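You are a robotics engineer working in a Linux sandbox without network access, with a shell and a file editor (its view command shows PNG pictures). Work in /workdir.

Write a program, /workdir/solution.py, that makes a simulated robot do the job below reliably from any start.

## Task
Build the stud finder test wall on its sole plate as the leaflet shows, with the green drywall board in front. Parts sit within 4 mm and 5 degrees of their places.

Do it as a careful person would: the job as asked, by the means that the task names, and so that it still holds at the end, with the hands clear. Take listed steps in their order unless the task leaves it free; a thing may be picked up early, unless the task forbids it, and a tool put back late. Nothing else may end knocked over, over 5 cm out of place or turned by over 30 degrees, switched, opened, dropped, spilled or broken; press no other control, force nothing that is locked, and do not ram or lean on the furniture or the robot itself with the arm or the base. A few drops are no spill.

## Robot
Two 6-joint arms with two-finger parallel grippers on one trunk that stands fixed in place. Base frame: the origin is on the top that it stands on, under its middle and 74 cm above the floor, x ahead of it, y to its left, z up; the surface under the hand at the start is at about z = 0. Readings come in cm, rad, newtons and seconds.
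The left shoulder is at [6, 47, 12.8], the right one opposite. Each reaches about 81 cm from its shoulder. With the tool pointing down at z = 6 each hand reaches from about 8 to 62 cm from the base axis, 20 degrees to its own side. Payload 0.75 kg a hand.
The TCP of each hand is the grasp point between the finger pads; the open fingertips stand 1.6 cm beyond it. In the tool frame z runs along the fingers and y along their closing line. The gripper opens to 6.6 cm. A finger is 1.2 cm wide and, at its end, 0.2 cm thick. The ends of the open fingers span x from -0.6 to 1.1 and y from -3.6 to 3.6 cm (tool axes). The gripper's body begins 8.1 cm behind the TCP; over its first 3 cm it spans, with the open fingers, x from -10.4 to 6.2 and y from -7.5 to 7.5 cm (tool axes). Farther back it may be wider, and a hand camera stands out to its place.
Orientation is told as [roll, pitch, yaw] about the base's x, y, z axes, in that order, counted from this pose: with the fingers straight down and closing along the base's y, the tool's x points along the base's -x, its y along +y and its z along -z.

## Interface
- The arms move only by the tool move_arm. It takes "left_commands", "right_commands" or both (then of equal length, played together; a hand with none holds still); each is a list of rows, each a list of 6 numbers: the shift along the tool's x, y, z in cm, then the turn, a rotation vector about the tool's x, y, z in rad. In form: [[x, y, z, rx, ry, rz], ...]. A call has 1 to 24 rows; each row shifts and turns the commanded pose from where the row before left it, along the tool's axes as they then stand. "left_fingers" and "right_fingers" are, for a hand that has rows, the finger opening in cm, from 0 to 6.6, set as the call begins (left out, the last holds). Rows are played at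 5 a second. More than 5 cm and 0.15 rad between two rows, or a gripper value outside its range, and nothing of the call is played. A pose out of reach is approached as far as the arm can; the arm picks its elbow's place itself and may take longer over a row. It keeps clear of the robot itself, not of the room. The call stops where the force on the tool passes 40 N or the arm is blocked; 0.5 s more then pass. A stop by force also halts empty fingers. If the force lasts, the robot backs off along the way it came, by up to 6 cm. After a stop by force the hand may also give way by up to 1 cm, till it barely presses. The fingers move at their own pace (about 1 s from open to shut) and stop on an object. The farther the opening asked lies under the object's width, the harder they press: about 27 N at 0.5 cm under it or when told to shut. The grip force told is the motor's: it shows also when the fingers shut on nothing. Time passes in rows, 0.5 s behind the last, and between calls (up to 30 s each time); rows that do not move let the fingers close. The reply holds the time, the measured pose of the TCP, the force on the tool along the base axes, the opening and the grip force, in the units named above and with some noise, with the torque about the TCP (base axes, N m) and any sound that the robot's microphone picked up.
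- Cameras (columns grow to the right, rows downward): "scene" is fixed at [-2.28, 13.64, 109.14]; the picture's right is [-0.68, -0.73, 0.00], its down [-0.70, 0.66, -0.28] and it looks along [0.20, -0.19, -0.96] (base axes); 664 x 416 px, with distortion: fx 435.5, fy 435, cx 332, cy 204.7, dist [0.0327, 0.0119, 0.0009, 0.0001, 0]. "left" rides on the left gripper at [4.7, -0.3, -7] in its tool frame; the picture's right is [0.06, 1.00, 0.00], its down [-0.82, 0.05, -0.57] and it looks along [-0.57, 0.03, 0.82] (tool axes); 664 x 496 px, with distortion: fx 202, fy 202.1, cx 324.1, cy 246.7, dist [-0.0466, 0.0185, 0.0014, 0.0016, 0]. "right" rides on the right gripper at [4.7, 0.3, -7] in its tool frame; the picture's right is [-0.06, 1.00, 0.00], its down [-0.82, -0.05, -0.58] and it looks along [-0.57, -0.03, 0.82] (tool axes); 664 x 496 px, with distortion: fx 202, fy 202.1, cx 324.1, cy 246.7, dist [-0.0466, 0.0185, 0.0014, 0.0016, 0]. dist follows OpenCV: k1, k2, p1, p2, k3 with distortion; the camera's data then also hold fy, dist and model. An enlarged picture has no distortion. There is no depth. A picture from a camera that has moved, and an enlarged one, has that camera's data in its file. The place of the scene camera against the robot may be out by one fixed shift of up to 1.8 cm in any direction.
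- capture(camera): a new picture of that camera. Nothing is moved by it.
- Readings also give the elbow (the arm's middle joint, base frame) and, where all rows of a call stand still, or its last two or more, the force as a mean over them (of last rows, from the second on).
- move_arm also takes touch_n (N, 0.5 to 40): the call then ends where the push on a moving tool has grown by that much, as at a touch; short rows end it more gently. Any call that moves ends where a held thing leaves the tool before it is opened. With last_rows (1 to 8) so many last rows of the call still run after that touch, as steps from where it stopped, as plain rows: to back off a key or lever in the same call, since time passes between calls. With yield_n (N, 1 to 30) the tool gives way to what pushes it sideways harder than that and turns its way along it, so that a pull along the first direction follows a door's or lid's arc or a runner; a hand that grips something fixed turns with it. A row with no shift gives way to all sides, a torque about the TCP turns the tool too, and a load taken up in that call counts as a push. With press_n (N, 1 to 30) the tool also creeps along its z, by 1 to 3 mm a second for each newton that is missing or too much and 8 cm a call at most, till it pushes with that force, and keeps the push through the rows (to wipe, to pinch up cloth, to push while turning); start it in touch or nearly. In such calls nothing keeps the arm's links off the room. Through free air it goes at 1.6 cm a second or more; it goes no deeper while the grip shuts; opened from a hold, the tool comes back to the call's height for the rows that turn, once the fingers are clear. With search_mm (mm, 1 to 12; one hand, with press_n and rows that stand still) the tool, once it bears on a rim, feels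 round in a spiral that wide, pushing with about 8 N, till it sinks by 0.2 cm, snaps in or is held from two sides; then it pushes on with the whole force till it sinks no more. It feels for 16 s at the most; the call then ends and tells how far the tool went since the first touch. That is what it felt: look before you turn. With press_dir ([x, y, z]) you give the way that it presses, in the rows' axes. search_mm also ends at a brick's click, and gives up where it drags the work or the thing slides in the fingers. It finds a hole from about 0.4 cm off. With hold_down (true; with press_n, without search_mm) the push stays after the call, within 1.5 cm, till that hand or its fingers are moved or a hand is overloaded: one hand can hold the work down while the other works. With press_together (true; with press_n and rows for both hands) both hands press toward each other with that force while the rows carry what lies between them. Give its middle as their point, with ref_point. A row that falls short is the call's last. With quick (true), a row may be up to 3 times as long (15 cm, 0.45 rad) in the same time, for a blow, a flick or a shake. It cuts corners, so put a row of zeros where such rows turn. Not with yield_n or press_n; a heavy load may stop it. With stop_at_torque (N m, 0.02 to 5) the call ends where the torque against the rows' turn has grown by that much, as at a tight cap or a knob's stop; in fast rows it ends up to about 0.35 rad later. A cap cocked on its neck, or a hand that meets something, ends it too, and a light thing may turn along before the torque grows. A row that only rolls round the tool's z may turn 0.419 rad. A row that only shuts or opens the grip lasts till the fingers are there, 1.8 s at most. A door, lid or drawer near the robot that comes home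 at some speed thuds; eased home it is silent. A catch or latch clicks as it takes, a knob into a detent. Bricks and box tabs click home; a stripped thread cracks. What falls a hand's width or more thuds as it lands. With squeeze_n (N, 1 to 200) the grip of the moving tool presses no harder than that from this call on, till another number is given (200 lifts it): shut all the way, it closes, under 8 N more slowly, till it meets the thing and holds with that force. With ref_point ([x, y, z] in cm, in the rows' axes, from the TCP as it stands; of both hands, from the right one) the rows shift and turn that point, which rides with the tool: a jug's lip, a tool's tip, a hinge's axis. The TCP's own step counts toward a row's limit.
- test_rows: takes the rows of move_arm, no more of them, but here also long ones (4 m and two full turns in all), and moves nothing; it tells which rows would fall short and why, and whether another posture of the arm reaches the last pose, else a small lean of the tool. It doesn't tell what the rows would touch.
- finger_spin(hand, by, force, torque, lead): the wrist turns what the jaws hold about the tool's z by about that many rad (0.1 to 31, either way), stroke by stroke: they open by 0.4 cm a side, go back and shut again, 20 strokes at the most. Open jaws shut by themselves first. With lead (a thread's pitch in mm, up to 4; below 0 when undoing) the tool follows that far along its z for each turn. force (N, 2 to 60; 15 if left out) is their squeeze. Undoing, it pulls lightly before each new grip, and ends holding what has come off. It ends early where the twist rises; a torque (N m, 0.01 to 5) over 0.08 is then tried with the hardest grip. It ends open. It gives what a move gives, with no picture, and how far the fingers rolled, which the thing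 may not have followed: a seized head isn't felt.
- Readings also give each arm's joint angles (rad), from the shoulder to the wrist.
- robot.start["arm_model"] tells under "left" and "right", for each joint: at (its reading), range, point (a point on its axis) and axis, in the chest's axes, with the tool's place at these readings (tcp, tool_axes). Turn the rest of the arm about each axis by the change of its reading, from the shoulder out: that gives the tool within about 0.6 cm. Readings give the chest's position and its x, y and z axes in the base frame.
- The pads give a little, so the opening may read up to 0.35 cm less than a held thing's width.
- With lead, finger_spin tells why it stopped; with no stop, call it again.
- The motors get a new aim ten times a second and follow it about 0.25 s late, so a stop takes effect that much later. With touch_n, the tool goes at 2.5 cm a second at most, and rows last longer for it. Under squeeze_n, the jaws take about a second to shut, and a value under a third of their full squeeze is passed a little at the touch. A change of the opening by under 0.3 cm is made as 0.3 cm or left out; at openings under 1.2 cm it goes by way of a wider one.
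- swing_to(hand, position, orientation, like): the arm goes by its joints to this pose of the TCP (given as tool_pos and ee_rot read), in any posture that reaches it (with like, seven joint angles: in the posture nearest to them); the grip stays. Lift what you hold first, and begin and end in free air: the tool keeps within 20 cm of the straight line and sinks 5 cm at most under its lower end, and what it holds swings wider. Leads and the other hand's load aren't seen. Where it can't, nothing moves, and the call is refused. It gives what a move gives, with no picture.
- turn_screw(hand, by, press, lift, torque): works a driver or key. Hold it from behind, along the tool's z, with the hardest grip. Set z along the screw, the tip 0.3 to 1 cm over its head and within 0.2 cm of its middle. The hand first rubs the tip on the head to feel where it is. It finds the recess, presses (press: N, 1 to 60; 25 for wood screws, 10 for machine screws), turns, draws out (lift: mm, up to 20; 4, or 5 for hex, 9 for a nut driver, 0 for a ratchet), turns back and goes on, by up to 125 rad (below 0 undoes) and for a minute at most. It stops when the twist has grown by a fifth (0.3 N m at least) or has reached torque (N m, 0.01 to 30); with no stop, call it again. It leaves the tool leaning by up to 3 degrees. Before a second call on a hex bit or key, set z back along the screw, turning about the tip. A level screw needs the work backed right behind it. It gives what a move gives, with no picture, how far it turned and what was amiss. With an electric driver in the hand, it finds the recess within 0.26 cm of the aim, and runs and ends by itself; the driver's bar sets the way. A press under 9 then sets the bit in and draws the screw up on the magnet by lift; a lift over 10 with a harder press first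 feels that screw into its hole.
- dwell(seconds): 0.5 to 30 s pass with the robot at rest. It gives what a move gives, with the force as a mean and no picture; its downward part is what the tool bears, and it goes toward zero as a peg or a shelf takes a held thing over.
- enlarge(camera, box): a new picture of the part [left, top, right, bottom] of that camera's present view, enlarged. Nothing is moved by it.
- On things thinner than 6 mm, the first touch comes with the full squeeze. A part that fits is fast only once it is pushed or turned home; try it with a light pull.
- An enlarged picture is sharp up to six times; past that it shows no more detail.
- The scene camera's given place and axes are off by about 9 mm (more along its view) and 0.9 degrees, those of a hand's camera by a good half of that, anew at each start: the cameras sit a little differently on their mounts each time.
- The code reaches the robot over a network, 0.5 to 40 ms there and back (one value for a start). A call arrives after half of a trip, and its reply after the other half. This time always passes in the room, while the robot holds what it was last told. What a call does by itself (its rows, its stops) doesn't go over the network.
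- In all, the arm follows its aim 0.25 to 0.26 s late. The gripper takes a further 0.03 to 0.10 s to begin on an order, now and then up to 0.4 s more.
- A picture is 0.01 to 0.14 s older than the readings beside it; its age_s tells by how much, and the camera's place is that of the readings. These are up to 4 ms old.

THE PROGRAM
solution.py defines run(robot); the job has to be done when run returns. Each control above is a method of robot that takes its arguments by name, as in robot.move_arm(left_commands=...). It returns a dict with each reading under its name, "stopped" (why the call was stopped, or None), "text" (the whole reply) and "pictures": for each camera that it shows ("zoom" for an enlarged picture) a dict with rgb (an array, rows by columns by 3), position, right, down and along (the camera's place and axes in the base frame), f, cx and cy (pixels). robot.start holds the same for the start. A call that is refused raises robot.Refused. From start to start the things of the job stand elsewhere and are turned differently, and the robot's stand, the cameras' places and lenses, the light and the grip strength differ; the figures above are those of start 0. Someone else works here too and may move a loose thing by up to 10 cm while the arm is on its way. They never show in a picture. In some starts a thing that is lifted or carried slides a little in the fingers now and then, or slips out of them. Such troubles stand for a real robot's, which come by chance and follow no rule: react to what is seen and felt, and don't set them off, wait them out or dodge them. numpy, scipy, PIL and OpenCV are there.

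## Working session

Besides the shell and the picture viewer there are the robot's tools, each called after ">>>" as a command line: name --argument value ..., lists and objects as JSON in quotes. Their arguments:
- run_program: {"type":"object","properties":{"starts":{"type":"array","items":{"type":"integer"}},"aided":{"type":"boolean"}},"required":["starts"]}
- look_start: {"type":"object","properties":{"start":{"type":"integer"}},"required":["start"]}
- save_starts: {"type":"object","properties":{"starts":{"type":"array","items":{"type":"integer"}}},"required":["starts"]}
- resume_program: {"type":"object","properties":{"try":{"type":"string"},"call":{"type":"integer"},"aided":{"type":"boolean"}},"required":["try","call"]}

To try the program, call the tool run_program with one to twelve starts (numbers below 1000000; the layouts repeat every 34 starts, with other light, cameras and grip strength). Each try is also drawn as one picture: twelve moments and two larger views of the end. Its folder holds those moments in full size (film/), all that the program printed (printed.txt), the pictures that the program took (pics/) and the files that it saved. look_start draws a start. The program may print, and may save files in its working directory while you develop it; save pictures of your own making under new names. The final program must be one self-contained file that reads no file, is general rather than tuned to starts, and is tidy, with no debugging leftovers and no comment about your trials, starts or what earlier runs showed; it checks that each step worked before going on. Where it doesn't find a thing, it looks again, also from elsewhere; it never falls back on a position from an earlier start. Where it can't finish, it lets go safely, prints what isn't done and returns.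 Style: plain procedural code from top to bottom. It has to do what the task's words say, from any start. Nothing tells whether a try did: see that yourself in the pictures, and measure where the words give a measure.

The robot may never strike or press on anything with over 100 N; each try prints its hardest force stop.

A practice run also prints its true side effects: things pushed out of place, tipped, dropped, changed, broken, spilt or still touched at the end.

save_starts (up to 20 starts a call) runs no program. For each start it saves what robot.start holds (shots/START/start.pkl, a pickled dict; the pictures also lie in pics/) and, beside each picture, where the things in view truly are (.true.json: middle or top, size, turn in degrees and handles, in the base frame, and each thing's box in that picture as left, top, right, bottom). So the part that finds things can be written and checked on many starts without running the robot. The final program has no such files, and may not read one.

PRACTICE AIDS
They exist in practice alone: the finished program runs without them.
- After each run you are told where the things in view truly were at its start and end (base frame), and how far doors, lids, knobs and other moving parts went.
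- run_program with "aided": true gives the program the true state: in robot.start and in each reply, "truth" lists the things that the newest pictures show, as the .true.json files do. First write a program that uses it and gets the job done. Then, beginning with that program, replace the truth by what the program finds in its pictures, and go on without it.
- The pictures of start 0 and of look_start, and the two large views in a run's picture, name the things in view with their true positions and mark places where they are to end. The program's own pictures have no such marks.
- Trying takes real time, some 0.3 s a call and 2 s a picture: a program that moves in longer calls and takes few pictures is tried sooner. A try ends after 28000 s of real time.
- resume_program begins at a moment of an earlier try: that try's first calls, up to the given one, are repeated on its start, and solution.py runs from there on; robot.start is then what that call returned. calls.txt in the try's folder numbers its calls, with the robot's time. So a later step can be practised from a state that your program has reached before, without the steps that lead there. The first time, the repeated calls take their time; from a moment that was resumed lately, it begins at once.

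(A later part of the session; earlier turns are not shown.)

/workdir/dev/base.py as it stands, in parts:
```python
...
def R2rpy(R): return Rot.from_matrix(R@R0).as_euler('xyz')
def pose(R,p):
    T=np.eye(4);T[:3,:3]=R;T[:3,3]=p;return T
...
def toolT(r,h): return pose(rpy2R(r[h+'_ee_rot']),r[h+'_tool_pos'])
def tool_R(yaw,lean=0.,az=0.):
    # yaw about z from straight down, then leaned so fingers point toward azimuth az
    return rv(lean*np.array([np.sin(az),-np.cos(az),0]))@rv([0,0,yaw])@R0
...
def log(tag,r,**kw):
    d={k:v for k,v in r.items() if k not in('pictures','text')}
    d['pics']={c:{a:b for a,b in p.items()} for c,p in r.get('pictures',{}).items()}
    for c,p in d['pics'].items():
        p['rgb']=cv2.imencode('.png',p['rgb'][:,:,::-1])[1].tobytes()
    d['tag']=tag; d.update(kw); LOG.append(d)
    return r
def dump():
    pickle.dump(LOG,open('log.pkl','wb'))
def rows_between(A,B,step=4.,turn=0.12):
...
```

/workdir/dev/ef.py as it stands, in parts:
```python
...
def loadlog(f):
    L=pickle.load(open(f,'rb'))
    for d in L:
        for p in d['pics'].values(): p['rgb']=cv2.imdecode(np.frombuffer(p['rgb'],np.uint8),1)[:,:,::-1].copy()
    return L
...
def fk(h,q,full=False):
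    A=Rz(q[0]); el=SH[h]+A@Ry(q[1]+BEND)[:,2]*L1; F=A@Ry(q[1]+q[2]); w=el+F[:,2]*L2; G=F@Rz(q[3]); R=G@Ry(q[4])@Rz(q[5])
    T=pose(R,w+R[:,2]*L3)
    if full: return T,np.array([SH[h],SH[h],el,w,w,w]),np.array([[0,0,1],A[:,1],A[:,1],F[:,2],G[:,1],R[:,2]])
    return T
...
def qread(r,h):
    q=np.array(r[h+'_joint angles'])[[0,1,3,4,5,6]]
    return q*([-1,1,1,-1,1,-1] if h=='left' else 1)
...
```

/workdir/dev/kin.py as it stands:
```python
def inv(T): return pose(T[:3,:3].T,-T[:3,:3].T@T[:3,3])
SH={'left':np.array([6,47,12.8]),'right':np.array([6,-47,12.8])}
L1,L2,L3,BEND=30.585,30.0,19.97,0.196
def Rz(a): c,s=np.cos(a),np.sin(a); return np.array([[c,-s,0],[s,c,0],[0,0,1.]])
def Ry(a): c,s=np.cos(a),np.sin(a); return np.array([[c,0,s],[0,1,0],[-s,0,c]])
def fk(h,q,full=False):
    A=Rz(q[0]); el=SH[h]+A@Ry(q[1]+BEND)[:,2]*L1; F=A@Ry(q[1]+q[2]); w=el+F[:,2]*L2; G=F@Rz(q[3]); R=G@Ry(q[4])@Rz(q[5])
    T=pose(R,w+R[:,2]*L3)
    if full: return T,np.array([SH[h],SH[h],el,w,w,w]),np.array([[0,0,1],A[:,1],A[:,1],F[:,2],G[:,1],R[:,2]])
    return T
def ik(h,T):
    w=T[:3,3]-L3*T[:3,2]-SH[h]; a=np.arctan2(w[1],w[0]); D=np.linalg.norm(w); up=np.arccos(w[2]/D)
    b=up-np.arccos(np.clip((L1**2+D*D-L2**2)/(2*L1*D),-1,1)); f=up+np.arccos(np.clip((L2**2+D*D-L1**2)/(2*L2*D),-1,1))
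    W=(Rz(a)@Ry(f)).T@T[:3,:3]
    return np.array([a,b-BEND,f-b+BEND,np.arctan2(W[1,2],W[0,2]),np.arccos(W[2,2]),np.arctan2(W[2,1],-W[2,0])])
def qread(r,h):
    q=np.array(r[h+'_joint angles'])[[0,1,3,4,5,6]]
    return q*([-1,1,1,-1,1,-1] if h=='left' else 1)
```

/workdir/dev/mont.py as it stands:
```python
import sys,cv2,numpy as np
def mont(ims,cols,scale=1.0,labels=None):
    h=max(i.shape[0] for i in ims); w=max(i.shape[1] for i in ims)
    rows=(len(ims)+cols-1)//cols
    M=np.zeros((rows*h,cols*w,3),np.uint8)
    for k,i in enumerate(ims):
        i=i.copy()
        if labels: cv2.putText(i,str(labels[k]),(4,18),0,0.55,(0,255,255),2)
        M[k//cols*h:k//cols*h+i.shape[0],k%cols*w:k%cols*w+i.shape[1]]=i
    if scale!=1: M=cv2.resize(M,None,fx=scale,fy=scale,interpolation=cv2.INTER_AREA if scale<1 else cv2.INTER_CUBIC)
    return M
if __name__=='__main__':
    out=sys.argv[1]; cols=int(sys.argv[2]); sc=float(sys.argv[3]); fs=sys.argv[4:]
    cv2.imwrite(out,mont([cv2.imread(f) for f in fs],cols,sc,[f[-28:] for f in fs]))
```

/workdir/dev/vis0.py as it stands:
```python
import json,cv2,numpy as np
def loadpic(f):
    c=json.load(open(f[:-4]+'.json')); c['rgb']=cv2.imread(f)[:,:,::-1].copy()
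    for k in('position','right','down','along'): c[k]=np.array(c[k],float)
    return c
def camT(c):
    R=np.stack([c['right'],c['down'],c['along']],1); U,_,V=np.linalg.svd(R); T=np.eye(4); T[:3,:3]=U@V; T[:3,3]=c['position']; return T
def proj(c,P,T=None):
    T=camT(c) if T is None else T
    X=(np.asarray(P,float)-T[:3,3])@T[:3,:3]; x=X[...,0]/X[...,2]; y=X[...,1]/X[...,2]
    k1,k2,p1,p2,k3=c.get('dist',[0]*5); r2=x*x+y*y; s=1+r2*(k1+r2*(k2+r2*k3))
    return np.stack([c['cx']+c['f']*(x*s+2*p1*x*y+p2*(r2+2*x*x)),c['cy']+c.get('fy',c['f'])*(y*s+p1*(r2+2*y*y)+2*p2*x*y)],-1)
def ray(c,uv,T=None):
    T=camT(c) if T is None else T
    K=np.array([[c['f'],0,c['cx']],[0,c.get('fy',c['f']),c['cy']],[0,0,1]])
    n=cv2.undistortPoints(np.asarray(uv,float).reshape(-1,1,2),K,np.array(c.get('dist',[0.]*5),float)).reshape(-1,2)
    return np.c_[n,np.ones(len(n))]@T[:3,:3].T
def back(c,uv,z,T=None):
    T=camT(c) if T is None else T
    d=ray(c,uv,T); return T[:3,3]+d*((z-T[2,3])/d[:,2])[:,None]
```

>>> run_program --starts '[4]'

```text
start 4: the program ran to its end; ended at 356 s after 296 calls; force stops 0; side effects: none; picture: runs/006_start4/film.png
truly, at the start (base frame, cm): pine stud middle [25.0, 17.9, 6.7], turned -127.0 degrees; steel stud middle [27.8, 30.5, 6.7], turned -112.0 degrees; pine stud middle [33.0, 15.3, 6.7], turned -43.0 degrees; top plate middle [13.1, 18.3, 0.9], turned -116.0 degrees; copper pipe middle [19.0, -35.8, 8.5], turned -64.0 degrees; white pipe middle [21.9, -41.7, 8.5], turned -63.0 degrees; blue conduit middle [24.7, -47.5, 8.5], turned -64.0 degrees; drywall board middle [38.7, -30.7, 7.3], turned -106.0 degrees; plywood board middle [44.4, -32.3, 7.3], turned -106.0 degrees; pipe block middle [21.9, -41.7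, 1.5], turned -64.0 degrees; board stand middle [41.6, -31.5, 1.3], turned -106.0 degrees; sanding block middle [67.0, -38.0, 1.5], turned -98.0 degrees; parts bin middle [63.0, -64.0, 6.3], turned -86.0 degrees; test wall leaflet middle [49.8, 7.5, 13.3], turned -92.0 degrees
truly, at the end (base frame, cm): pine stud middle [25.0, 17.9, 6.7], turned -127.0 degrees; steel stud middle [27.8, 30.5, 6.7], turned -112.0 degrees; pine stud middle [33.0, 15.3, 6.7], turned -43.0 degrees; top plate middle [13.1, 18.3, 0.9], turned -116.0 degrees; copper pipe middle [19.0, -35.8, 8.5], turned -64.0 degrees; white pipe middle [21.9, -41.7, 8.5], turned -63.0 degrees; blue conduit middle [24.7, -47.5, 8.5], turned -64.0 degrees; drywall board middle [38.7, -30.7, 7.3], turned -106.0 degrees; plywood board middle [44.4, -32.3, 7.3], turned -106.0 degrees; pipe block middle [21.9, -41.7, 1.5], turned -64.0 degrees; board stand middle [41.6, -31.5, 1.3], turned -106.0 degrees; test wall leaflet middle [49.8, 7.5, 13.3], turned -92.0 degrees; sanding block middle [67.0, -38.0, 1.5], turned -98.0 degrees; parts bin middle [63.0, -64.0, 6.3], turned -86.0 degrees
clock: 2.1
left_tool_pos: [29.85, -4.8, 24.74]
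left_ee_rot: [-0.445, -0.203, 0.037]
left_wrist_force: [-5.0, 9.5, -3.9]
left_ft_torque: [0.05, 0.01, -0.04]
left_opening: 6.61
left_grip_force: 0.1
left_joint angles: [1.14, 0.436, 0.0, 0.969, -0.002, 1.25, 1.131]
left_elbow: [13.58, 30.61, 37.49]
right_tool_pos: [31.38, -43.54, 25.28]
right_ee_rot: [-0.005, 0.016, 0.003]
right_wrist_force: [-1.8, -0.4, -0.9]
right_ft_torque: [0.03, -0.06, 0.03]
right_opening: 6.61
right_grip_force: 0.1
right_joint angles: [0.138, -0.326, 0.0, 1.826, -0.003, 1.66, 0.134]
right_elbow: [2.11, -47.49, 43.09]
chest position: [0.01, -0.01, 12.8]
chest axes: [[1.0, 0.0, 0.0], [0.0, 1.0, 0.0], [0.0, 0.0, 1.0]]
clock: 179.9
left_tool_pos: [25.15, 24.64, 27.52]
left_ee_rot: [0.002, 0.014, -0.696]
left_wrist_force: [3.4, -4.4, 2.3]
left_ft_torque: [-0.05, -0.07, 0.08]
left_opening: 6.61
left_grip_force: 0.1
left_joint angles: [0.862, -0.195, 0.0, 1.63, 0.0, 1.723, 0.166]
left_elbow: [6.01, 47.0, 43.41]
right_tool_pos: [31.41, -43.5, 25.32]
right_ee_rot: [-0.003, 0.015, 0.003]
right_wrist_force: [-0.8, 1.2, -0.1]
right_ft_torque: [0.01, -0.02, 0.0]
right_opening: 6.61
right_grip_force: 0.1
right_joint angles: [0.138, -0.325, 0.0, 1.824, 0.0, 1.66, 0.133]
right_elbow: [2.09, -47.5, 43.11]
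chest position: [0.01, -0.01, 12.8]
chest axes: [[1.0, 0.0, 0.0], [0.0, 1.0, 0.0], [0.0, 0.0, 1.0]]
```

```bash
cd /workdir/dev && cat > a5.py <<'E'
from ef import *
L=loadlog('/workdir/runs/006_start4/log.pkl')[1:]
h='left'
def tau(d):
    T,P,X=fk(h,qread(d,h),True); F=np.array(d[h+'_wrist_force']); M=np.array(d[h+'_ft_torque'])
    return np.array([(np.cross((T[:3,3]-P[j])/100,F)+M)@X[j] for j in range(6)])
for d in L:
    if d['tag'][0]!='j': print(d['tag'],np.degrees(qread(d,h)-d['q']),tau(d))
for half in(L[:148],L[148:]):
  for j in range(6):
    B=[d for d in half if d['tag']=='j%d'%j]
    E=np.degrees([qread(d,h)-d['q'] for d in B]); t=np.array([tau(d)[j] for d in B])
    print(j,'err',E[:,j],'\n  others',np.ptp(E,axis=0),'k Nm/deg',np.polyfit(E[:,j],t,1),'res',np.std(t-np.polyval(np.polyfit(E[:,j],t,1),E[:,j])).round(2))
E
python3 a5.py
```

```text
swing [-0.04  0.57  0.76 -0.03  0.79  0.48] [-0.36  0.99  2.93 -0.1   2.31  0.04]
still [-0.04  0.69  0.65 -0.03  0.27  0.37] [-0.45 -0.06  0.6  -0.11  0.65  0.02]
still [-0.04  0.69  0.65 -0.03  0.27  0.37] [-0.17 -0.09  0.62 -0.03  0.68  0.04]
dwell [-0.04  1.09  0.42 -0.03  0.04 -0.21] [ 0.03 -0.33 -0.33  0.02 -0.1  -0.01]
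swing [-0.2   1.14 -0.12 -0.   -0.08 -0.33] [-0.    0.05 -1.64 -0.02 -1.18 -0.08]
still [-0.2   1.14 -0.   -0.   -0.02 -0.21] [-0.34  0.06 -1.99 -0.25 -1.4  -0.07]
still [-0.2   1.03 -0.   -0.   -0.02 -0.21] [-0.45 -0.24 -2.17 -0.28 -1.33 -0.09]
dwell [-0.03  0.62  0.4   0.    0.21 -0.21] [ 0.2  -0.11 -0.17  0.09 -0.03 -0.09]
0 err [-0.23 -0.3  -0.31 -0.33 -0.34 -0.36 -0.06  0.19  0.09  0.1   0.06  0.07  0.08  0.1   0.05  0.18  0.25  0.15 -0.15 -0.22 -0.35 -0.25 -0.32 -0.22] 
  others [0.61 0.29 0.63 0.29 1.09 0.69] k Nm/deg [0.56 0.06] res 0.35
1 err [0.67 0.49 0.3  0.58 0.39 0.49 0.91 1.21 1.51 1.81 2.11 2.12 2.19 2.32 1.99 2.17 2.19 2.2  1.79 1.49 1.19 0.89 0.7  0.69] 
  others [0.17 2.02 0.29 0.23 0.69 0.11] k Nm/deg [ 0.51 -0.51] res 0.71
2 err [ 0.23  0.05  0.26  0.02 -0.17  0.22  0.52  0.76  0.26  0.56  0.75  0.53  0.26  0.21  0.46  0.24  0.54  0.33  0.03  0.36  0.23  0.16  0.31  0.53] 
  others [0.   0.4  0.93 0.29 1.09 0.11] k Nm/deg [ 3.94 -0.86] res 1.51
3 err [-0.16 -0.46 -0.47  0.03 -0.27  0.06  0.36  0.37  0.16  0.23  0.07  0.26  0.27  0.05  0.24  0.08  0.04  0.34  0.04 -0.15 -0.16 -0.46 -0.25 -0.03] 
  others [0.   0.   0.29 0.85 0.8  0.34] k Nm/deg [0.15 0.03] res 0.12
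4 err [-0.26  0.19 -0.11  0.39  0.15 -0.15  0.15  0.39  0.75  0.36  0.66  0.04  0.34  0.24  0.54  0.27  0.28 -0.05 -0.    0.44 -0.03 -0.33 -0.63 -0.13] 
  others [0.   0.   0.57 0.17 1.38 0.  ] k Nm/deg [ 2.25 -0.41] res 0.74
5 err [ 0.07 -0.23 -0.13 -0.03 -0.33 -0.23  0.07  0.37  0.38  0.57  0.58  0.6   0.5   0.39  0.18  0.08  0.38  0.16 -0.14 -0.04 -0.34 -0.29 -0.19 -0.21] 
  others [0.   0.   0.69 0.29 1.03 0.93] k Nm/deg [ 0.15 -0.01] res 0.05
0 err [-0.22 -0.23 -0.3  -0.32 -0.33 -0.34 -0.04  0.2   0.27  0.17  0.3   0.2   0.27  0.4   0.18  0.31  0.26  0.16 -0.14 -0.44 -0.34 -0.52 -0.31 -0.43] 
  others [0.92 0.29 0.4  0.   0.4  0.29] k Nm/deg [ 0.58 -0.01] res 0.14
1 err [0.44 0.31 0.3  0.34 0.38 0.08 0.38 0.68 0.98 1.   1.3  1.31 1.21 1.11 1.01 1.14 1.21 1.11 0.81 0.51 0.32 0.02 0.12 0.11] 
  others [0.4  1.29 0.17 0.23 0.29 0.34] k Nm/deg [ 0.64 -0.28] res 0.15
2 err [ 0.27 -0.03  0.01 -0.    0.21  0.09  0.39  0.69  0.99  0.77  0.9   0.91  0.7   0.88  1.07  1.2   0.87  0.88  0.58  0.28  0.21  0.08  0.07  0.28] 
  others [0.11 0.4  1.23 0.11 0.46 0.  ] k Nm/deg [ 2.83 -1.15] res 0.52
3 err [-0.3  -0.08 -0.38 -0.28 -0.18 -0.08 -0.12  0.18  0.19  0.09  0.1   0.11  0.41  0.43  0.38  0.4   0.3   0.31  0.01 -0.29 -0.19  0.03 -0.27 -0.11] 
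  others [0.   0.   0.23 0.81 0.4  0.34] k Nm/deg [0.33 0.02] res 0.11
4 err [ 0.02 -0.28 -0.29 -0.19 -0.09  0.01  0.31  0.21  0.11  0.01  0.31  0.21  0.28  0.4   0.3   0.2   0.27  0.17 -0.13 -0.08 -0.38 -0.28 -0.18 -0.2 ] 
  others [0.   0.11 0.11 0.   0.79 0.11] k Nm/deg [1.04 0.03] res 0.19
5 err [ 0.   -0.12 -0.19 -0.21 -0.34 -0.41 -0.11  0.19  0.21  0.51  0.29  0.3   0.37  0.5   0.46  0.47  0.26  0.39  0.09 -0.21 -0.34 -0.41 -0.54 -0.33] 
  others [0.   0.11 0.06 0.11 0.29 1.05] k Nm/deg [0.13 0.  ] res 0.03
```

```bash
cd /workdir/dev && cat >> a5.py <<'E'
q0=L[0]['q']
for d in L[:78]: print(d['tag'],d['clock'],np.degrees(qread(d,h)-d['q']),np.round(10*(toolT(d,h)-fk(h,d['q']))[:3,3],1),tau(d))
E
python3 a5.py | tail -78
```

```text
swing 2.1 [-0.04  0.57  0.76 -0.03  0.79  0.48] [ -1.5   2.  -12.6] [-0.36  0.99  2.93 -0.1   2.31  0.04]
still 3.0 [-0.04  0.69  0.65 -0.03  0.27  0.37] [ -0.8   0.7 -11.8] [-0.45 -0.06  0.6  -0.11  0.65  0.02]
still 4.0 [-0.04  0.69  0.65 -0.03  0.27  0.37] [ -0.7   0.6 -11.8] [-0.17 -0.09  0.62 -0.03  0.68  0.04]
j0 5.1 [-0.23  0.69  0.65 -0.03  0.27  0.37] [ -2.5  -0.6 -11.7] [ 0.05 -0.42  0.3   0.01  0.5   0.04]
j0 6.2 [-0.3   0.69  0.65  0.14  0.27  0.08] [ -3.   -0.7 -11.7] [-0.11  0.5   1.46 -0.03  1.16  0.07]
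j0 7.4 [-0.31  0.69  0.65  0.14  0.27  0.08] [ -2.5  -0.8 -11.7] [-0.35  0.04  1.   -0.1   0.93 -0.02]
j0 8.5 [-0.33  0.69  0.65  0.14  0.27  0.08] [ -2.8  -0.8 -11.6] [ 0.08 -0.07  0.42  0.07  0.42  0.  ]
j0 9.7 [-0.34  0.69  0.65  0.14  0.27  0.08] [ -2.8  -0.8 -11.7] [-0.37  0.11  0.53 -0.16  0.43 -0.04]
j0 10.8 [-0.36  0.69  0.65  0.14  0.27  0.08] [ -2.6  -0.8 -11.6] [-0.35  0.31  0.8  -0.1   0.58  0.02]
j0 11.9 [-0.06  0.69  0.65  0.14  0.27  0.08] [  0.2   0.5 -11.6] [ 0.8  -0.03  0.63  0.22  0.63  0.03]
j0 13.1 [ 0.19  0.69  0.65  0.14  0.16 -0.09] [  2.1   1.4 -11.8] [-0.41 -0.1  -0.5  -0.13 -0.35 -0.03]
j0 14.2 [ 0.09  0.69  0.65  0.14  0.16 -0.09] [  1.1   1.  -11.8] [ 0.43 -0.88 -1.07  0.12 -0.54  0.03]
j0 15.4 [ 0.1   0.69  0.65  0.14  0.04 -0.09] [  1.6   0.8 -11.8] [ 0.68 -0.59 -0.53  0.25 -0.18  0.03]
j0 16.5 [ 0.06  0.8   0.65  0.26 -0.13 -0.09] [  1.4   0.1 -11.7] [-0.07 -0.82 -1.29 -0.02 -0.78 -0.01]
j0 17.6 [ 0.07  0.8   0.65  0.14  0.39 -0.09] [  1.2   1.6 -12.7] [0.27 1.16 2.53 0.18 1.79 0.06]
j0 18.8 [ 0.08  0.92  0.24  0.14  0.79 -0.32] [  1.    1.1 -12.1] [-0.35  1.98  3.6  -0.15  2.41 -0.04]
j0 19.9 [ 0.1   0.97  0.13  0.26  0.79 -0.32] [  1.6   1.2 -12. ] [-0.11  0.13  0.92 -0.07  0.82 -0.05]
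j0 21.1 [ 0.05  0.97  0.13  0.26  0.79 -0.32] [  0.9   1.  -12.1] [ 0.13  1.08  2.33 -0.01  1.63  0.02]
j0 22.2 [ 0.18  0.97  0.01  0.26  0.96 -0.32] [  1.6   1.3 -11.8] [-0.08  1.4   3.21 -0.05  2.33 -0.01]
j0 23.3 [ 0.25  0.97  0.13  0.03  0.44 -0.32] [  2.8   0.5 -12.3] [-0.17  0.44  1.25 -0.02  0.96 -0.02]
j0 24.5 [ 0.15  0.97  0.13  0.03  0.39 -0.09] [  2.2  -0.  -12.4] [ 0.7  -0.43 -0.62  0.25 -0.33 -0.05]
j0 25.6 [-0.15  0.97  0.24  0.03  0.39 -0.09] [ -0.6  -1.2 -12.5] [ 0.35 -1.38 -1.29  0.09 -0.53  0.01]
j0 26.8 [-0.22  0.97  0.24 -0.03  0.39  0.08] [ -2.   -1.7 -12.1] [-0.24  0.69  1.45 -0.06  1.02 -0.05]
j0 27.9 [-0.35  0.97  0.24 -0.03  0.27  0.08] [ -2.6  -2.1 -12.5] [-0.34 -0.56 -0.98 -0.17 -0.6  -0.01]
j0 29.1 [-0.25  0.97  0.24 -0.03  0.27  0.08] [ -1.6  -1.9 -12.5] [-0.01 -0.36 -0.41 -0.02 -0.19 -0.02]
j0 30.2 [-0.32  0.97  0.24 -0.03  0.27  0.08] [ -2.2  -2.  -12.5] [ 0.14 -0.25 -0.4   0.03 -0.22 -0.02]
j0 31.3 [-0.22  0.97  0.36 -0.03  0.27  0.08] [ -1.6  -1.9 -12.7] [-0.51 -0.75 -1.42 -0.18 -0.95 -0.02]
j1 32.5 [-0.22  0.67  0.65 -0.03  0.27  0.08] [ -1.9  -0.4 -11.8] [-0.1   0.58  1.75  0.01  1.33  0.08]
j1 33.6 [-0.1   0.49  0.65 -0.26  0.27  0.2 ] [ -2.1   0.2 -10. ] [-0.37  0.39  1.8  -0.12  1.45 -0.09]
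j1 34.7 [-0.1   0.3   0.65 -0.26 -0.13  0.2 ] [-1.5 -0.3 -6.8] [ 0.15 -1.5  -1.16  0.11 -0.31 -0.02]
j1 35.9 [-0.1   0.58  0.65 -0.26  0.27  0.2 ] [ -2.1   0.6 -10.7] [ 0.02 -0.02  1.22 -0.06  1.15 -0.07]
j1 37.0 [-0.1   0.39  0.65 -0.26 -0.13  0.2 ] [-1.5 -0.4 -7.6] [ 0.28 -1.   -0.32  0.    0.22 -0.08]
j1 38.2 [-0.1   0.49  0.65 -0.26  0.16  0.2 ] [-1.6  0.5 -9.3] [ 0.04 -0.2   0.98 -0.07  0.96 -0.08]
j1 39.3 [-0.04  0.91  0.65 -0.26  0.27  0.2 ] [ -1.6   0.1 -13.7] [-0.49  0.26  1.07 -0.17  0.95 -0.05]
j1 40.4 [-0.04  1.21  0.65 -0.14  0.27  0.2 ] [ -1.   -0.8 -16.5] [ 0.02 -0.22 -0.51 -0.09 -0.32 -0.05]
j1 41.6 [-0.04  1.51  0.42 -0.14  0.04  0.2 ] [ -0.4  -2.2 -18.6] [-0.3  -0.75 -2.05 -0.07 -1.51 -0.  ]
j1 42.7 [-0.04  1.81  0.42 -0.26  0.39  0.2 ] [ -0.5  -1.9 -21.6] [ 0.25  1.01  0.42  0.11 -0.14 -0.03]
j1 43.9 [-0.04  2.11  0.42 -0.26  0.39  0.2 ] [ -0.4  -2.4 -24.4] [-0.52  0.7  -0.79 -0.13 -1.04 -0.01]
j1 45.0 [-0.04  2.12  0.42 -0.26  0.16  0.2 ] [  0.   -3.  -24.4] [-0.53  0.36 -1.   -0.18 -1.12 -0.04]
j1 46.1 [-0.04  2.19  0.42 -0.26  0.04  0.2 ] [  0.3  -3.7 -24.8] [ 0.14  0.21 -1.56 -0.03 -1.49 -0.06]
j1 47.3 [-0.04  2.32  0.42 -0.26  0.44  0.2 ] [ -0.   -3.1 -26.6] [ 0.17  1.8   1.03 -0.01  0.04 -0.07]
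j1 48.4 [-0.04  1.99  0.42 -0.14 -0.01  0.2 ] [  0.7  -3.8 -22.7] [-0.09  0.06 -1.88 -0.09 -1.74 -0.02]
j1 49.5 [-0.04  2.17  0.42 -0.14  0.39  0.2 ] [  0.3  -2.9 -25. ] [ 0.18  1.27  0.14 -0.01 -0.53 -0.02]
j1 50.7 [-0.04  2.19  0.42 -0.14  0.27  0.2 ] [  0.7  -3.6 -24.9] [ 0.16  1.03 -0.22  0.02 -0.73 -0.  ]
j1 51.8 [-0.04  2.2   0.36 -0.14  0.27  0.2 ] [  0.7  -3.6 -24.9] [ 0.1   0.08 -1.27  0.01 -1.17 -0.01]
j1 53.0 [-0.04  1.79  0.42 -0.14 -0.24  0.2 ] [  0.8  -4.3 -20.4] [-0.02 -0.83 -2.81 -0.07 -2.18 -0.06]
j1 54.1 [-0.04  1.49  0.53 -0.14  0.27  0.2 ] [ -0.2  -1.9 -19.1] [-0.23  0.37  0.39 -0.1   0.16 -0.02]
j1 55.2 [-0.04  1.19  0.53 -0.14 -0.13  0.2 ] [  0.1  -2.2 -15.4] [-0.62 -0.68 -1.27 -0.21 -0.85 -0.02]
j1 56.4 [-0.04  0.89  0.53 -0.14 -0.01  0.2 ] [ -0.2  -1.4 -12.5] [-0.07 -0.51 -0.35 -0.   -0.03 -0.01]
j1 57.5 [-0.04  0.7   0.53 -0.14  0.27  0.2 ] [ -0.9  -0.1 -11.5] [ 0.6   1.42  2.76  0.21  1.87 -0.01]
j1 58.6 [-0.04  0.69  0.53 -0.26  0.16  0.2 ] [ -1.2  -0.3 -11.1] [-0.31  0.35  1.7  -0.06  1.38  0.01]
j2 59.8 [-0.04  0.69  0.23 -0.26 -0.01  0.2 ] [-0.4 -1.6 -8.7] [ 0.1  -1.29 -1.62  0.06 -0.85 -0.04]
j2 60.9 [-0.04  0.97  0.05 -0.26  0.44  0.2 ] [ -0.7  -0.9 -10.2] [-0.3   0.14  1.41 -0.19  1.21 -0.07]
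j2 62.0 [-0.04  0.97  0.26 -0.26 -0.01  0.2 ] [ -0.1  -1.7 -11.5] [-0.17 -0.43 -0.83 -0.13 -0.56 -0.04]
j2 63.2 [-0.04  0.97  0.02 -0.03 -0.01  0.2 ] [  0.6  -1.8 -10.1] [-0.38 -1.16 -1.58 -0.2  -0.97 -0.04]
j2 64.3 [-0.04  0.97 -0.17 -0.14  0.27  0.2 ] [-0.1 -2.1 -8.6] [-0.24 -0.93 -1.21 -0.02 -0.74  0.01]
j2 65.5 [-0.04  0.97  0.22 -0.26 -0.13  0.2 ] [ -0.1  -1.9 -11.3] [-0.08 -1.1  -1.7   0.03 -1.    0.02]
j2 66.6 [-0.04  0.97  0.52 -0.26  0.04  0.2 ] [ -0.9  -0.7 -13.7] [-0.09  0.28  0.87  0.01  0.62 -0.01]
j2 67.7 [-0.04  0.97  0.76 -0.14  0.27  0.2 ] [ -1.1   0.4 -15.6] [-0.07  0.83  2.01 -0.06  1.54 -0.01]
j2 68.9 [-0.04  0.97  0.26 -0.14  0.67  0.2 ] [ -0.6   0.1 -12.3] [ 0.01  0.92  2.22 -0.01  1.62 -0.01]
j2 70.0 [-0.04  0.97  0.56 -0.03  0.39  0.2 ] [ -0.2  -0.  -14. ] [-0.1   0.47  0.93 -0.1   0.68 -0.06]
j2 71.2 [-0.04  0.97  0.75 -0.14  0.27  0.2 ] [ -0.7   0.  -15.6] [-0.26  1.27  2.23 -0.03  1.55  0.02]
j2 72.3 [-0.04  0.97  0.53 -0.26  0.56  0.2 ] [ -0.9   0.4 -14.6] [0.28 1.88 3.13 0.12 2.   0.02]
j2 73.4 [-0.04  0.97  0.26 -0.14  0.84  0.2 ] [ -1.    0.4 -13.5] [-0.49  1.48  2.97 -0.2   2.04 -0.02]
j2 74.6 [-0.04  0.97  0.21 -0.14  0.67  0.2 ] [ -0.8  -0.2 -12.7] [0.09 0.21 0.98 0.08 0.9  0.02]
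j2 75.7 [-0.04  0.97  0.46 -0.14  0.56  0.2 ] [ -0.7   0.2 -14.6] [ 0.21  0.91  1.99 -0.    1.51 -0.05]
j2 76.8 [-0.04  1.09  0.24 -0.32  0.56  0.2 ] [ -0.8  -1.  -13.2] [-0.29  0.51  0.74 -0.08  0.54 -0.02]
j2 78.0 [-0.04  1.09  0.54 -0.32  0.44  0.2 ] [ -0.9  -0.7 -15.1] [-0.27  1.06  1.59 -0.13  1.08 -0.02]
j2 79.1 [-0.04  1.09  0.33 -0.26  0.79  0.31] [ -1.   -0.2 -14.2] [ 0.07  0.63  1.96 -0.05  1.61 -0.09]
j2 80.3 [-0.04  1.09  0.03 -0.26  0.27  0.31] [ -0.1  -2.1 -11.4] [ 0.08 -1.14 -1.86 -0.05 -1.15 -0.05]
j2 81.4 [-0.04  1.09  0.36 -0.03  0.39  0.31] [ -0.1  -0.8 -13.9] [ 0.15  0.86  1.53 -0.06  0.99 -0.08]
j2 82.5 [-0.04  1.09  0.23 -0.03  0.04  0.31] [  0.5  -1.8 -12.4] [-0.56 -1.17 -1.99 -0.25 -1.28  0.01]
j2 83.7 [-0.04  1.09  0.16 -0.14  0.16  0.31] [  0.4  -1.6 -12. ] [ 0.08 -1.3  -1.96  0.04 -1.18  0.02]
j2 84.8 [-0.04  1.09  0.31 -0.14  0.04  0.31] [  0.   -1.5 -13.4] [-0.32 -0.2  -0.24 -0.08 -0.17 -0.01]
j2 86.0 [-0.04  1.09  0.53 -0.14 -0.24  0.31] [  0.3  -2.2 -13.6] [-0.4  -1.39 -2.24 -0.12 -1.39 -0.01]
j3 87.1 [-0.04  1.09  0.53 -0.16 -0.24  0.31] [  0.7  -1.9 -13.9] [-0.39 -1.12 -1.93 -0.17 -1.25  0.  ]
j3 88.2 [-0.04  1.09  0.53 -0.46 -0.01  0.31] [ -0.5  -1.8 -14.1] [-0.03  0.12  0.77 -0.06  0.61 -0.07]
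j3 89.4 [-0.04  1.09  0.53 -0.47  0.27  0.31] [ -0.9  -0.8 -14.7] [ 0.38  0.41  0.97  0.06  0.69 -0.07]
```

```bash
cd /workdir && cat dev/base.py dev/kin.py > solution.py; cat >> solution.py <<'E'
def run(robot):
    r=log('start',robot.start); d=np.radians
    cmd={}
    def swing(h,T):
        r=robot.swing_to(hand=h,position=list(T[:3,3]),orientation=list(R2rpy(T[:3,:3]))); cmd[h]=T
    def go(h,T,still=2,step=4,**kw):
        rows=rows_between(cmd[h],T,step)+[[0]*6]*still
        for i in range(0,len(rows),24):
            r=robot.move_arm(**{h+'_commands':rows[i:i+24]},**kw)
        cmd[h]=T; print(h,r[h+'_tool_pos'],r[h+'_opening'],r[h+'_grip_force'],r['stopped'],r[h+'_wrist_force'])
        return r
    def shot(h,tag,P=None,half=60):
        r=dict(robot.move_arm(**{h+'_commands':[[0]*6]})); r['pictures']=robot.capture(camera=h)['pictures']; log(tag,r,h=h)
        if P is not None:
            c=r['pictures'][h]
            for p in P:
                v=np.array(p)-c['position']; u=[c['cx']+c['f']*(v@c['right'])/(v@c['along']),c['cy']+c['f']*(v@c['down'])/(v@c['along'])]
                u=np.clip(u,[half*1.33+1,half+1],[662-half*1.33,494-half])
                log(tag+'z',robot.enlarge(camera=h,box=[int(u[0]-half*1.33),int(u[1]-half),int(u[0]+half*1.33),int(u[1]+half)]),h=h)
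    swing('left',pose(tool_R(d(-37)),[24.3,17.6,26])); swing('right',pose(tool_R(0),[25,-30,30]))
    go('left',pose(tool_R(d(-37)),[24.3,17.6,19]),left_fingers=5.5); shot('left','pre')
    go('left',pose(tool_R(d(-37)),[24.3,17.6,10.8]),step=2); shot('left','around')
    go('left',cmd['left'],still=6,left_fingers=0); shot('left','grip')
    go('left',pose(tool_R(d(-37)),[24.3,17.6,30])); shot('left','held',[[24.3,17.6,20]],80)
    go('left',pose(tool_R(d(0)),[22,5,30]))
    go('right',pose(tool_R(d(90),d(45),d(90)),[22,-6,19]))
    shot('right','stud',[[22,5,19],[22,5,26]])
    go('left',pose(tool_R(d(-90)),[22,5,30]))
    shot('right','stud',[[22,5,19],[22,5,26]])
    go('right',pose(tool_R(0),[25,-30,30]))
    go('left',pose(tool_R(d(-37)),[24.3,17.6,30])); go('left',pose(tool_R(d(-37)),[24.3,17.6,10.6]),step=2); go('left',cmd['left'],still=6,left_fingers=5.5)
    go('left',pose(tool_R(d(-37)),[24.3,17.6,28]))
    # board
    B=lambda z:pose(tool_R(d(74)),[38.3,-30.3,z])
    go('right',B(22),right_fingers=3.6); shot('right','pre')
    go('right',B(13),step=2); shot('right','around')
    go('right',B(13),still=6,right_fingers=0)
    go('right',B(31),step=3); shot('right','held')
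    go('right',pose(tool_R(d(90)),[22,-12,31]))
    go('left',pose(tool_R(d(-90),d(45),d(-90)),[22,10,21]),left_fingers=6.6)
    shot('left','board',[[22,0,19],[22,0,30]],45)
    go('left',pose(tool_R(d(-37)),[24.3,17.6,28]))
    go('right',pose(tool_R(d(45)),[22,-12,31]))
    go('left',pose(tool_R(d(-90),d(45),d(-90)),[14,8,21]),left_fingers=6.6)
    shot('left','board',[[30.5,-3.5,19],[13.5,-20.5,19]],45)
    dump()
E
```

```text
(no output)
```

>>> run_program --starts '[4]'

```text
start 4: the program ran to its end; ended at 67 s after 54 calls; force stops 0; side effects: tw gypsum is still touched; picture: runs/007_start4/film.png
truly, at the start (base frame, cm): pine stud middle [25.0, 17.9, 6.7], turned -127.0 degrees; steel stud middle [27.8, 30.5, 6.7], turned -112.0 degrees; pine stud middle [33.0, 15.3, 6.7], turned -43.0 degrees; top plate middle [13.1, 18.3, 0.9], turned -116.0 degrees; copper pipe middle [19.0, -35.8, 8.5], turned -64.0 degrees; white pipe middle [21.9, -41.7, 8.5], turned -63.0 degrees; blue conduit middle [24.7, -47.5, 8.5], turned -64.0 degrees; drywall board middle [38.7, -30.7, 7.3], turned -106.0 degrees; plywood board middle [44.4, -32.3, 7.3], turned -106.0 degrees; pipe block middle [21.9, -41.7, 1.5], turned -64.0 degrees; board stand middle [41.6, -31.5, 1.3], turned -106.0 degrees; sanding block middle [67.0, -38.0, 1.5], turned -98.0 degrees; parts bin middle [63.0, -64.0, 6.3], turned -86.0 degrees; test wall leaflet middle [49.8, 7.5, 13.3], turned -92.0 degrees
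truly, at the end (base frame, cm): steel stud middle [27.8, 30.5, 6.7], turned -112.0 degrees; pine stud middle [33.0, 15.3, 6.7], turned -43.0 degrees; top plate middle [13.1, 18.3, 0.9], turned -116.0 degrees; copper pipe middle [19.0, -35.8, 8.5], turned -64.0 degrees; white pipe middle [21.9, -41.7, 8.5], turned -63.0 degrees; blue conduit middle [24.7, -47.5, 8.5], turned -64.0 degrees; drywall board middle [22.2, -12.6, 24.9], turned -134.0 degrees; plywood board middle [43.0, -32.1, 7.3], turned -105.0 degrees; test wall leaflet middle [49.8, 7.5, 13.3], turned -92.0 degrees; board stand middle [40.7, -31.5, 1.3], turned -105.0 degrees; pipe block middle [21.9, -41.7, 1.5], turned -64.0 degrees
left [24.35, 17.73, 18.81] 5.51 0.0 None [0.4, -1.8, 2.8]
left [24.38, 17.73, 10.55] 5.51 0.0 None [0.3, 0.1, 2.1]
left [24.32, 17.77, 10.45] 2.52 26.1 None [1.1, 0.2, 5.7]
left [24.25, 17.71, 29.19] 2.52 25.7 None [-2.7, 5.4, -5.1]
left [22.14, 5.03, 29.12] 2.52 26.0 None [-2.5, 9.9, -6.9]
right [22.16, -6.3, 18.54] 6.61 0.0 None [0.0, -0.2, 2.8]
left [22.21, 4.87, 29.17] 2.52 26.2 None [1.0, -2.5, 1.2]
right [24.7, -30.01, 29.39] 6.61 0.1 None [-3.4, -2.1, -3.9]
left [24.43, 17.23, 29.1] 2.52 26.0 None [2.6, -6.1, 3.9]
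left [24.28, 17.65, 10.48] 2.52 26.0 None [1.9, -0.4, 7.2]
left [24.26, 17.63, 10.48] 5.51 0.1 None [0.1, -0.4, 0.3]
left [24.25, 17.6, 27.1] 5.51 0.0 None [-1.5, 3.2, -4.2]
right [37.73, -30.34, 21.25] 3.6 0.0 None [-6.1, -1.5, -3.6]
right [38.06, -30.24, 12.81] 3.6 0.1 None [1.1, 0.6, 2.9]
right [38.2, -30.32, 12.71] 0.9 25.8 None [1.9, 1.7, 3.4]
right [38.08, -30.38, 29.98] 0.9 26.0 None [-5.9, -2.5, -8.4]
right [22.05, -12.18, 29.97] 0.9 26.4 None [-3.1, -7.2, -8.3]
left [21.82, 10.04, 20.67] 6.61 0.0 None [0.7, -1.5, 3.8]
left [24.09, 17.69, 27.31] 6.61 0.0 None [-3.4, 4.9, -4.0]
right [22.06, -12.07, 30.05] 0.9 26.1 None [-1.8, -4.2, -4.9]
left [14.19, 8.11, 20.22] 6.61 0.1 None [0.8, -3.8, 0.7]
```

```bash
cd /workdir && ls runs/007_start4/pics/*.png | xargs -n1 basename | tr '\n' ' '; python3 dev/mont.py /tmp/m1.png 4 0.75 $(ls runs/007_start4/pics/*.png | tail -n +4)
```

```text
000_left.png 000_right.png 000_scene.png 006_left.png 009_left.png 013_left.png 016_left.png 017_zoom.png 022_right.png 023_zoom.png 024_zoom.png 028_right.png 029_zoom.png 030_zoom.png 041_right.png 044_right.png 049_right.png 054_left.png 055_zoom.png 056_zoom.png 063_left.png 064_zoom.png 065_zoom.png 
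```

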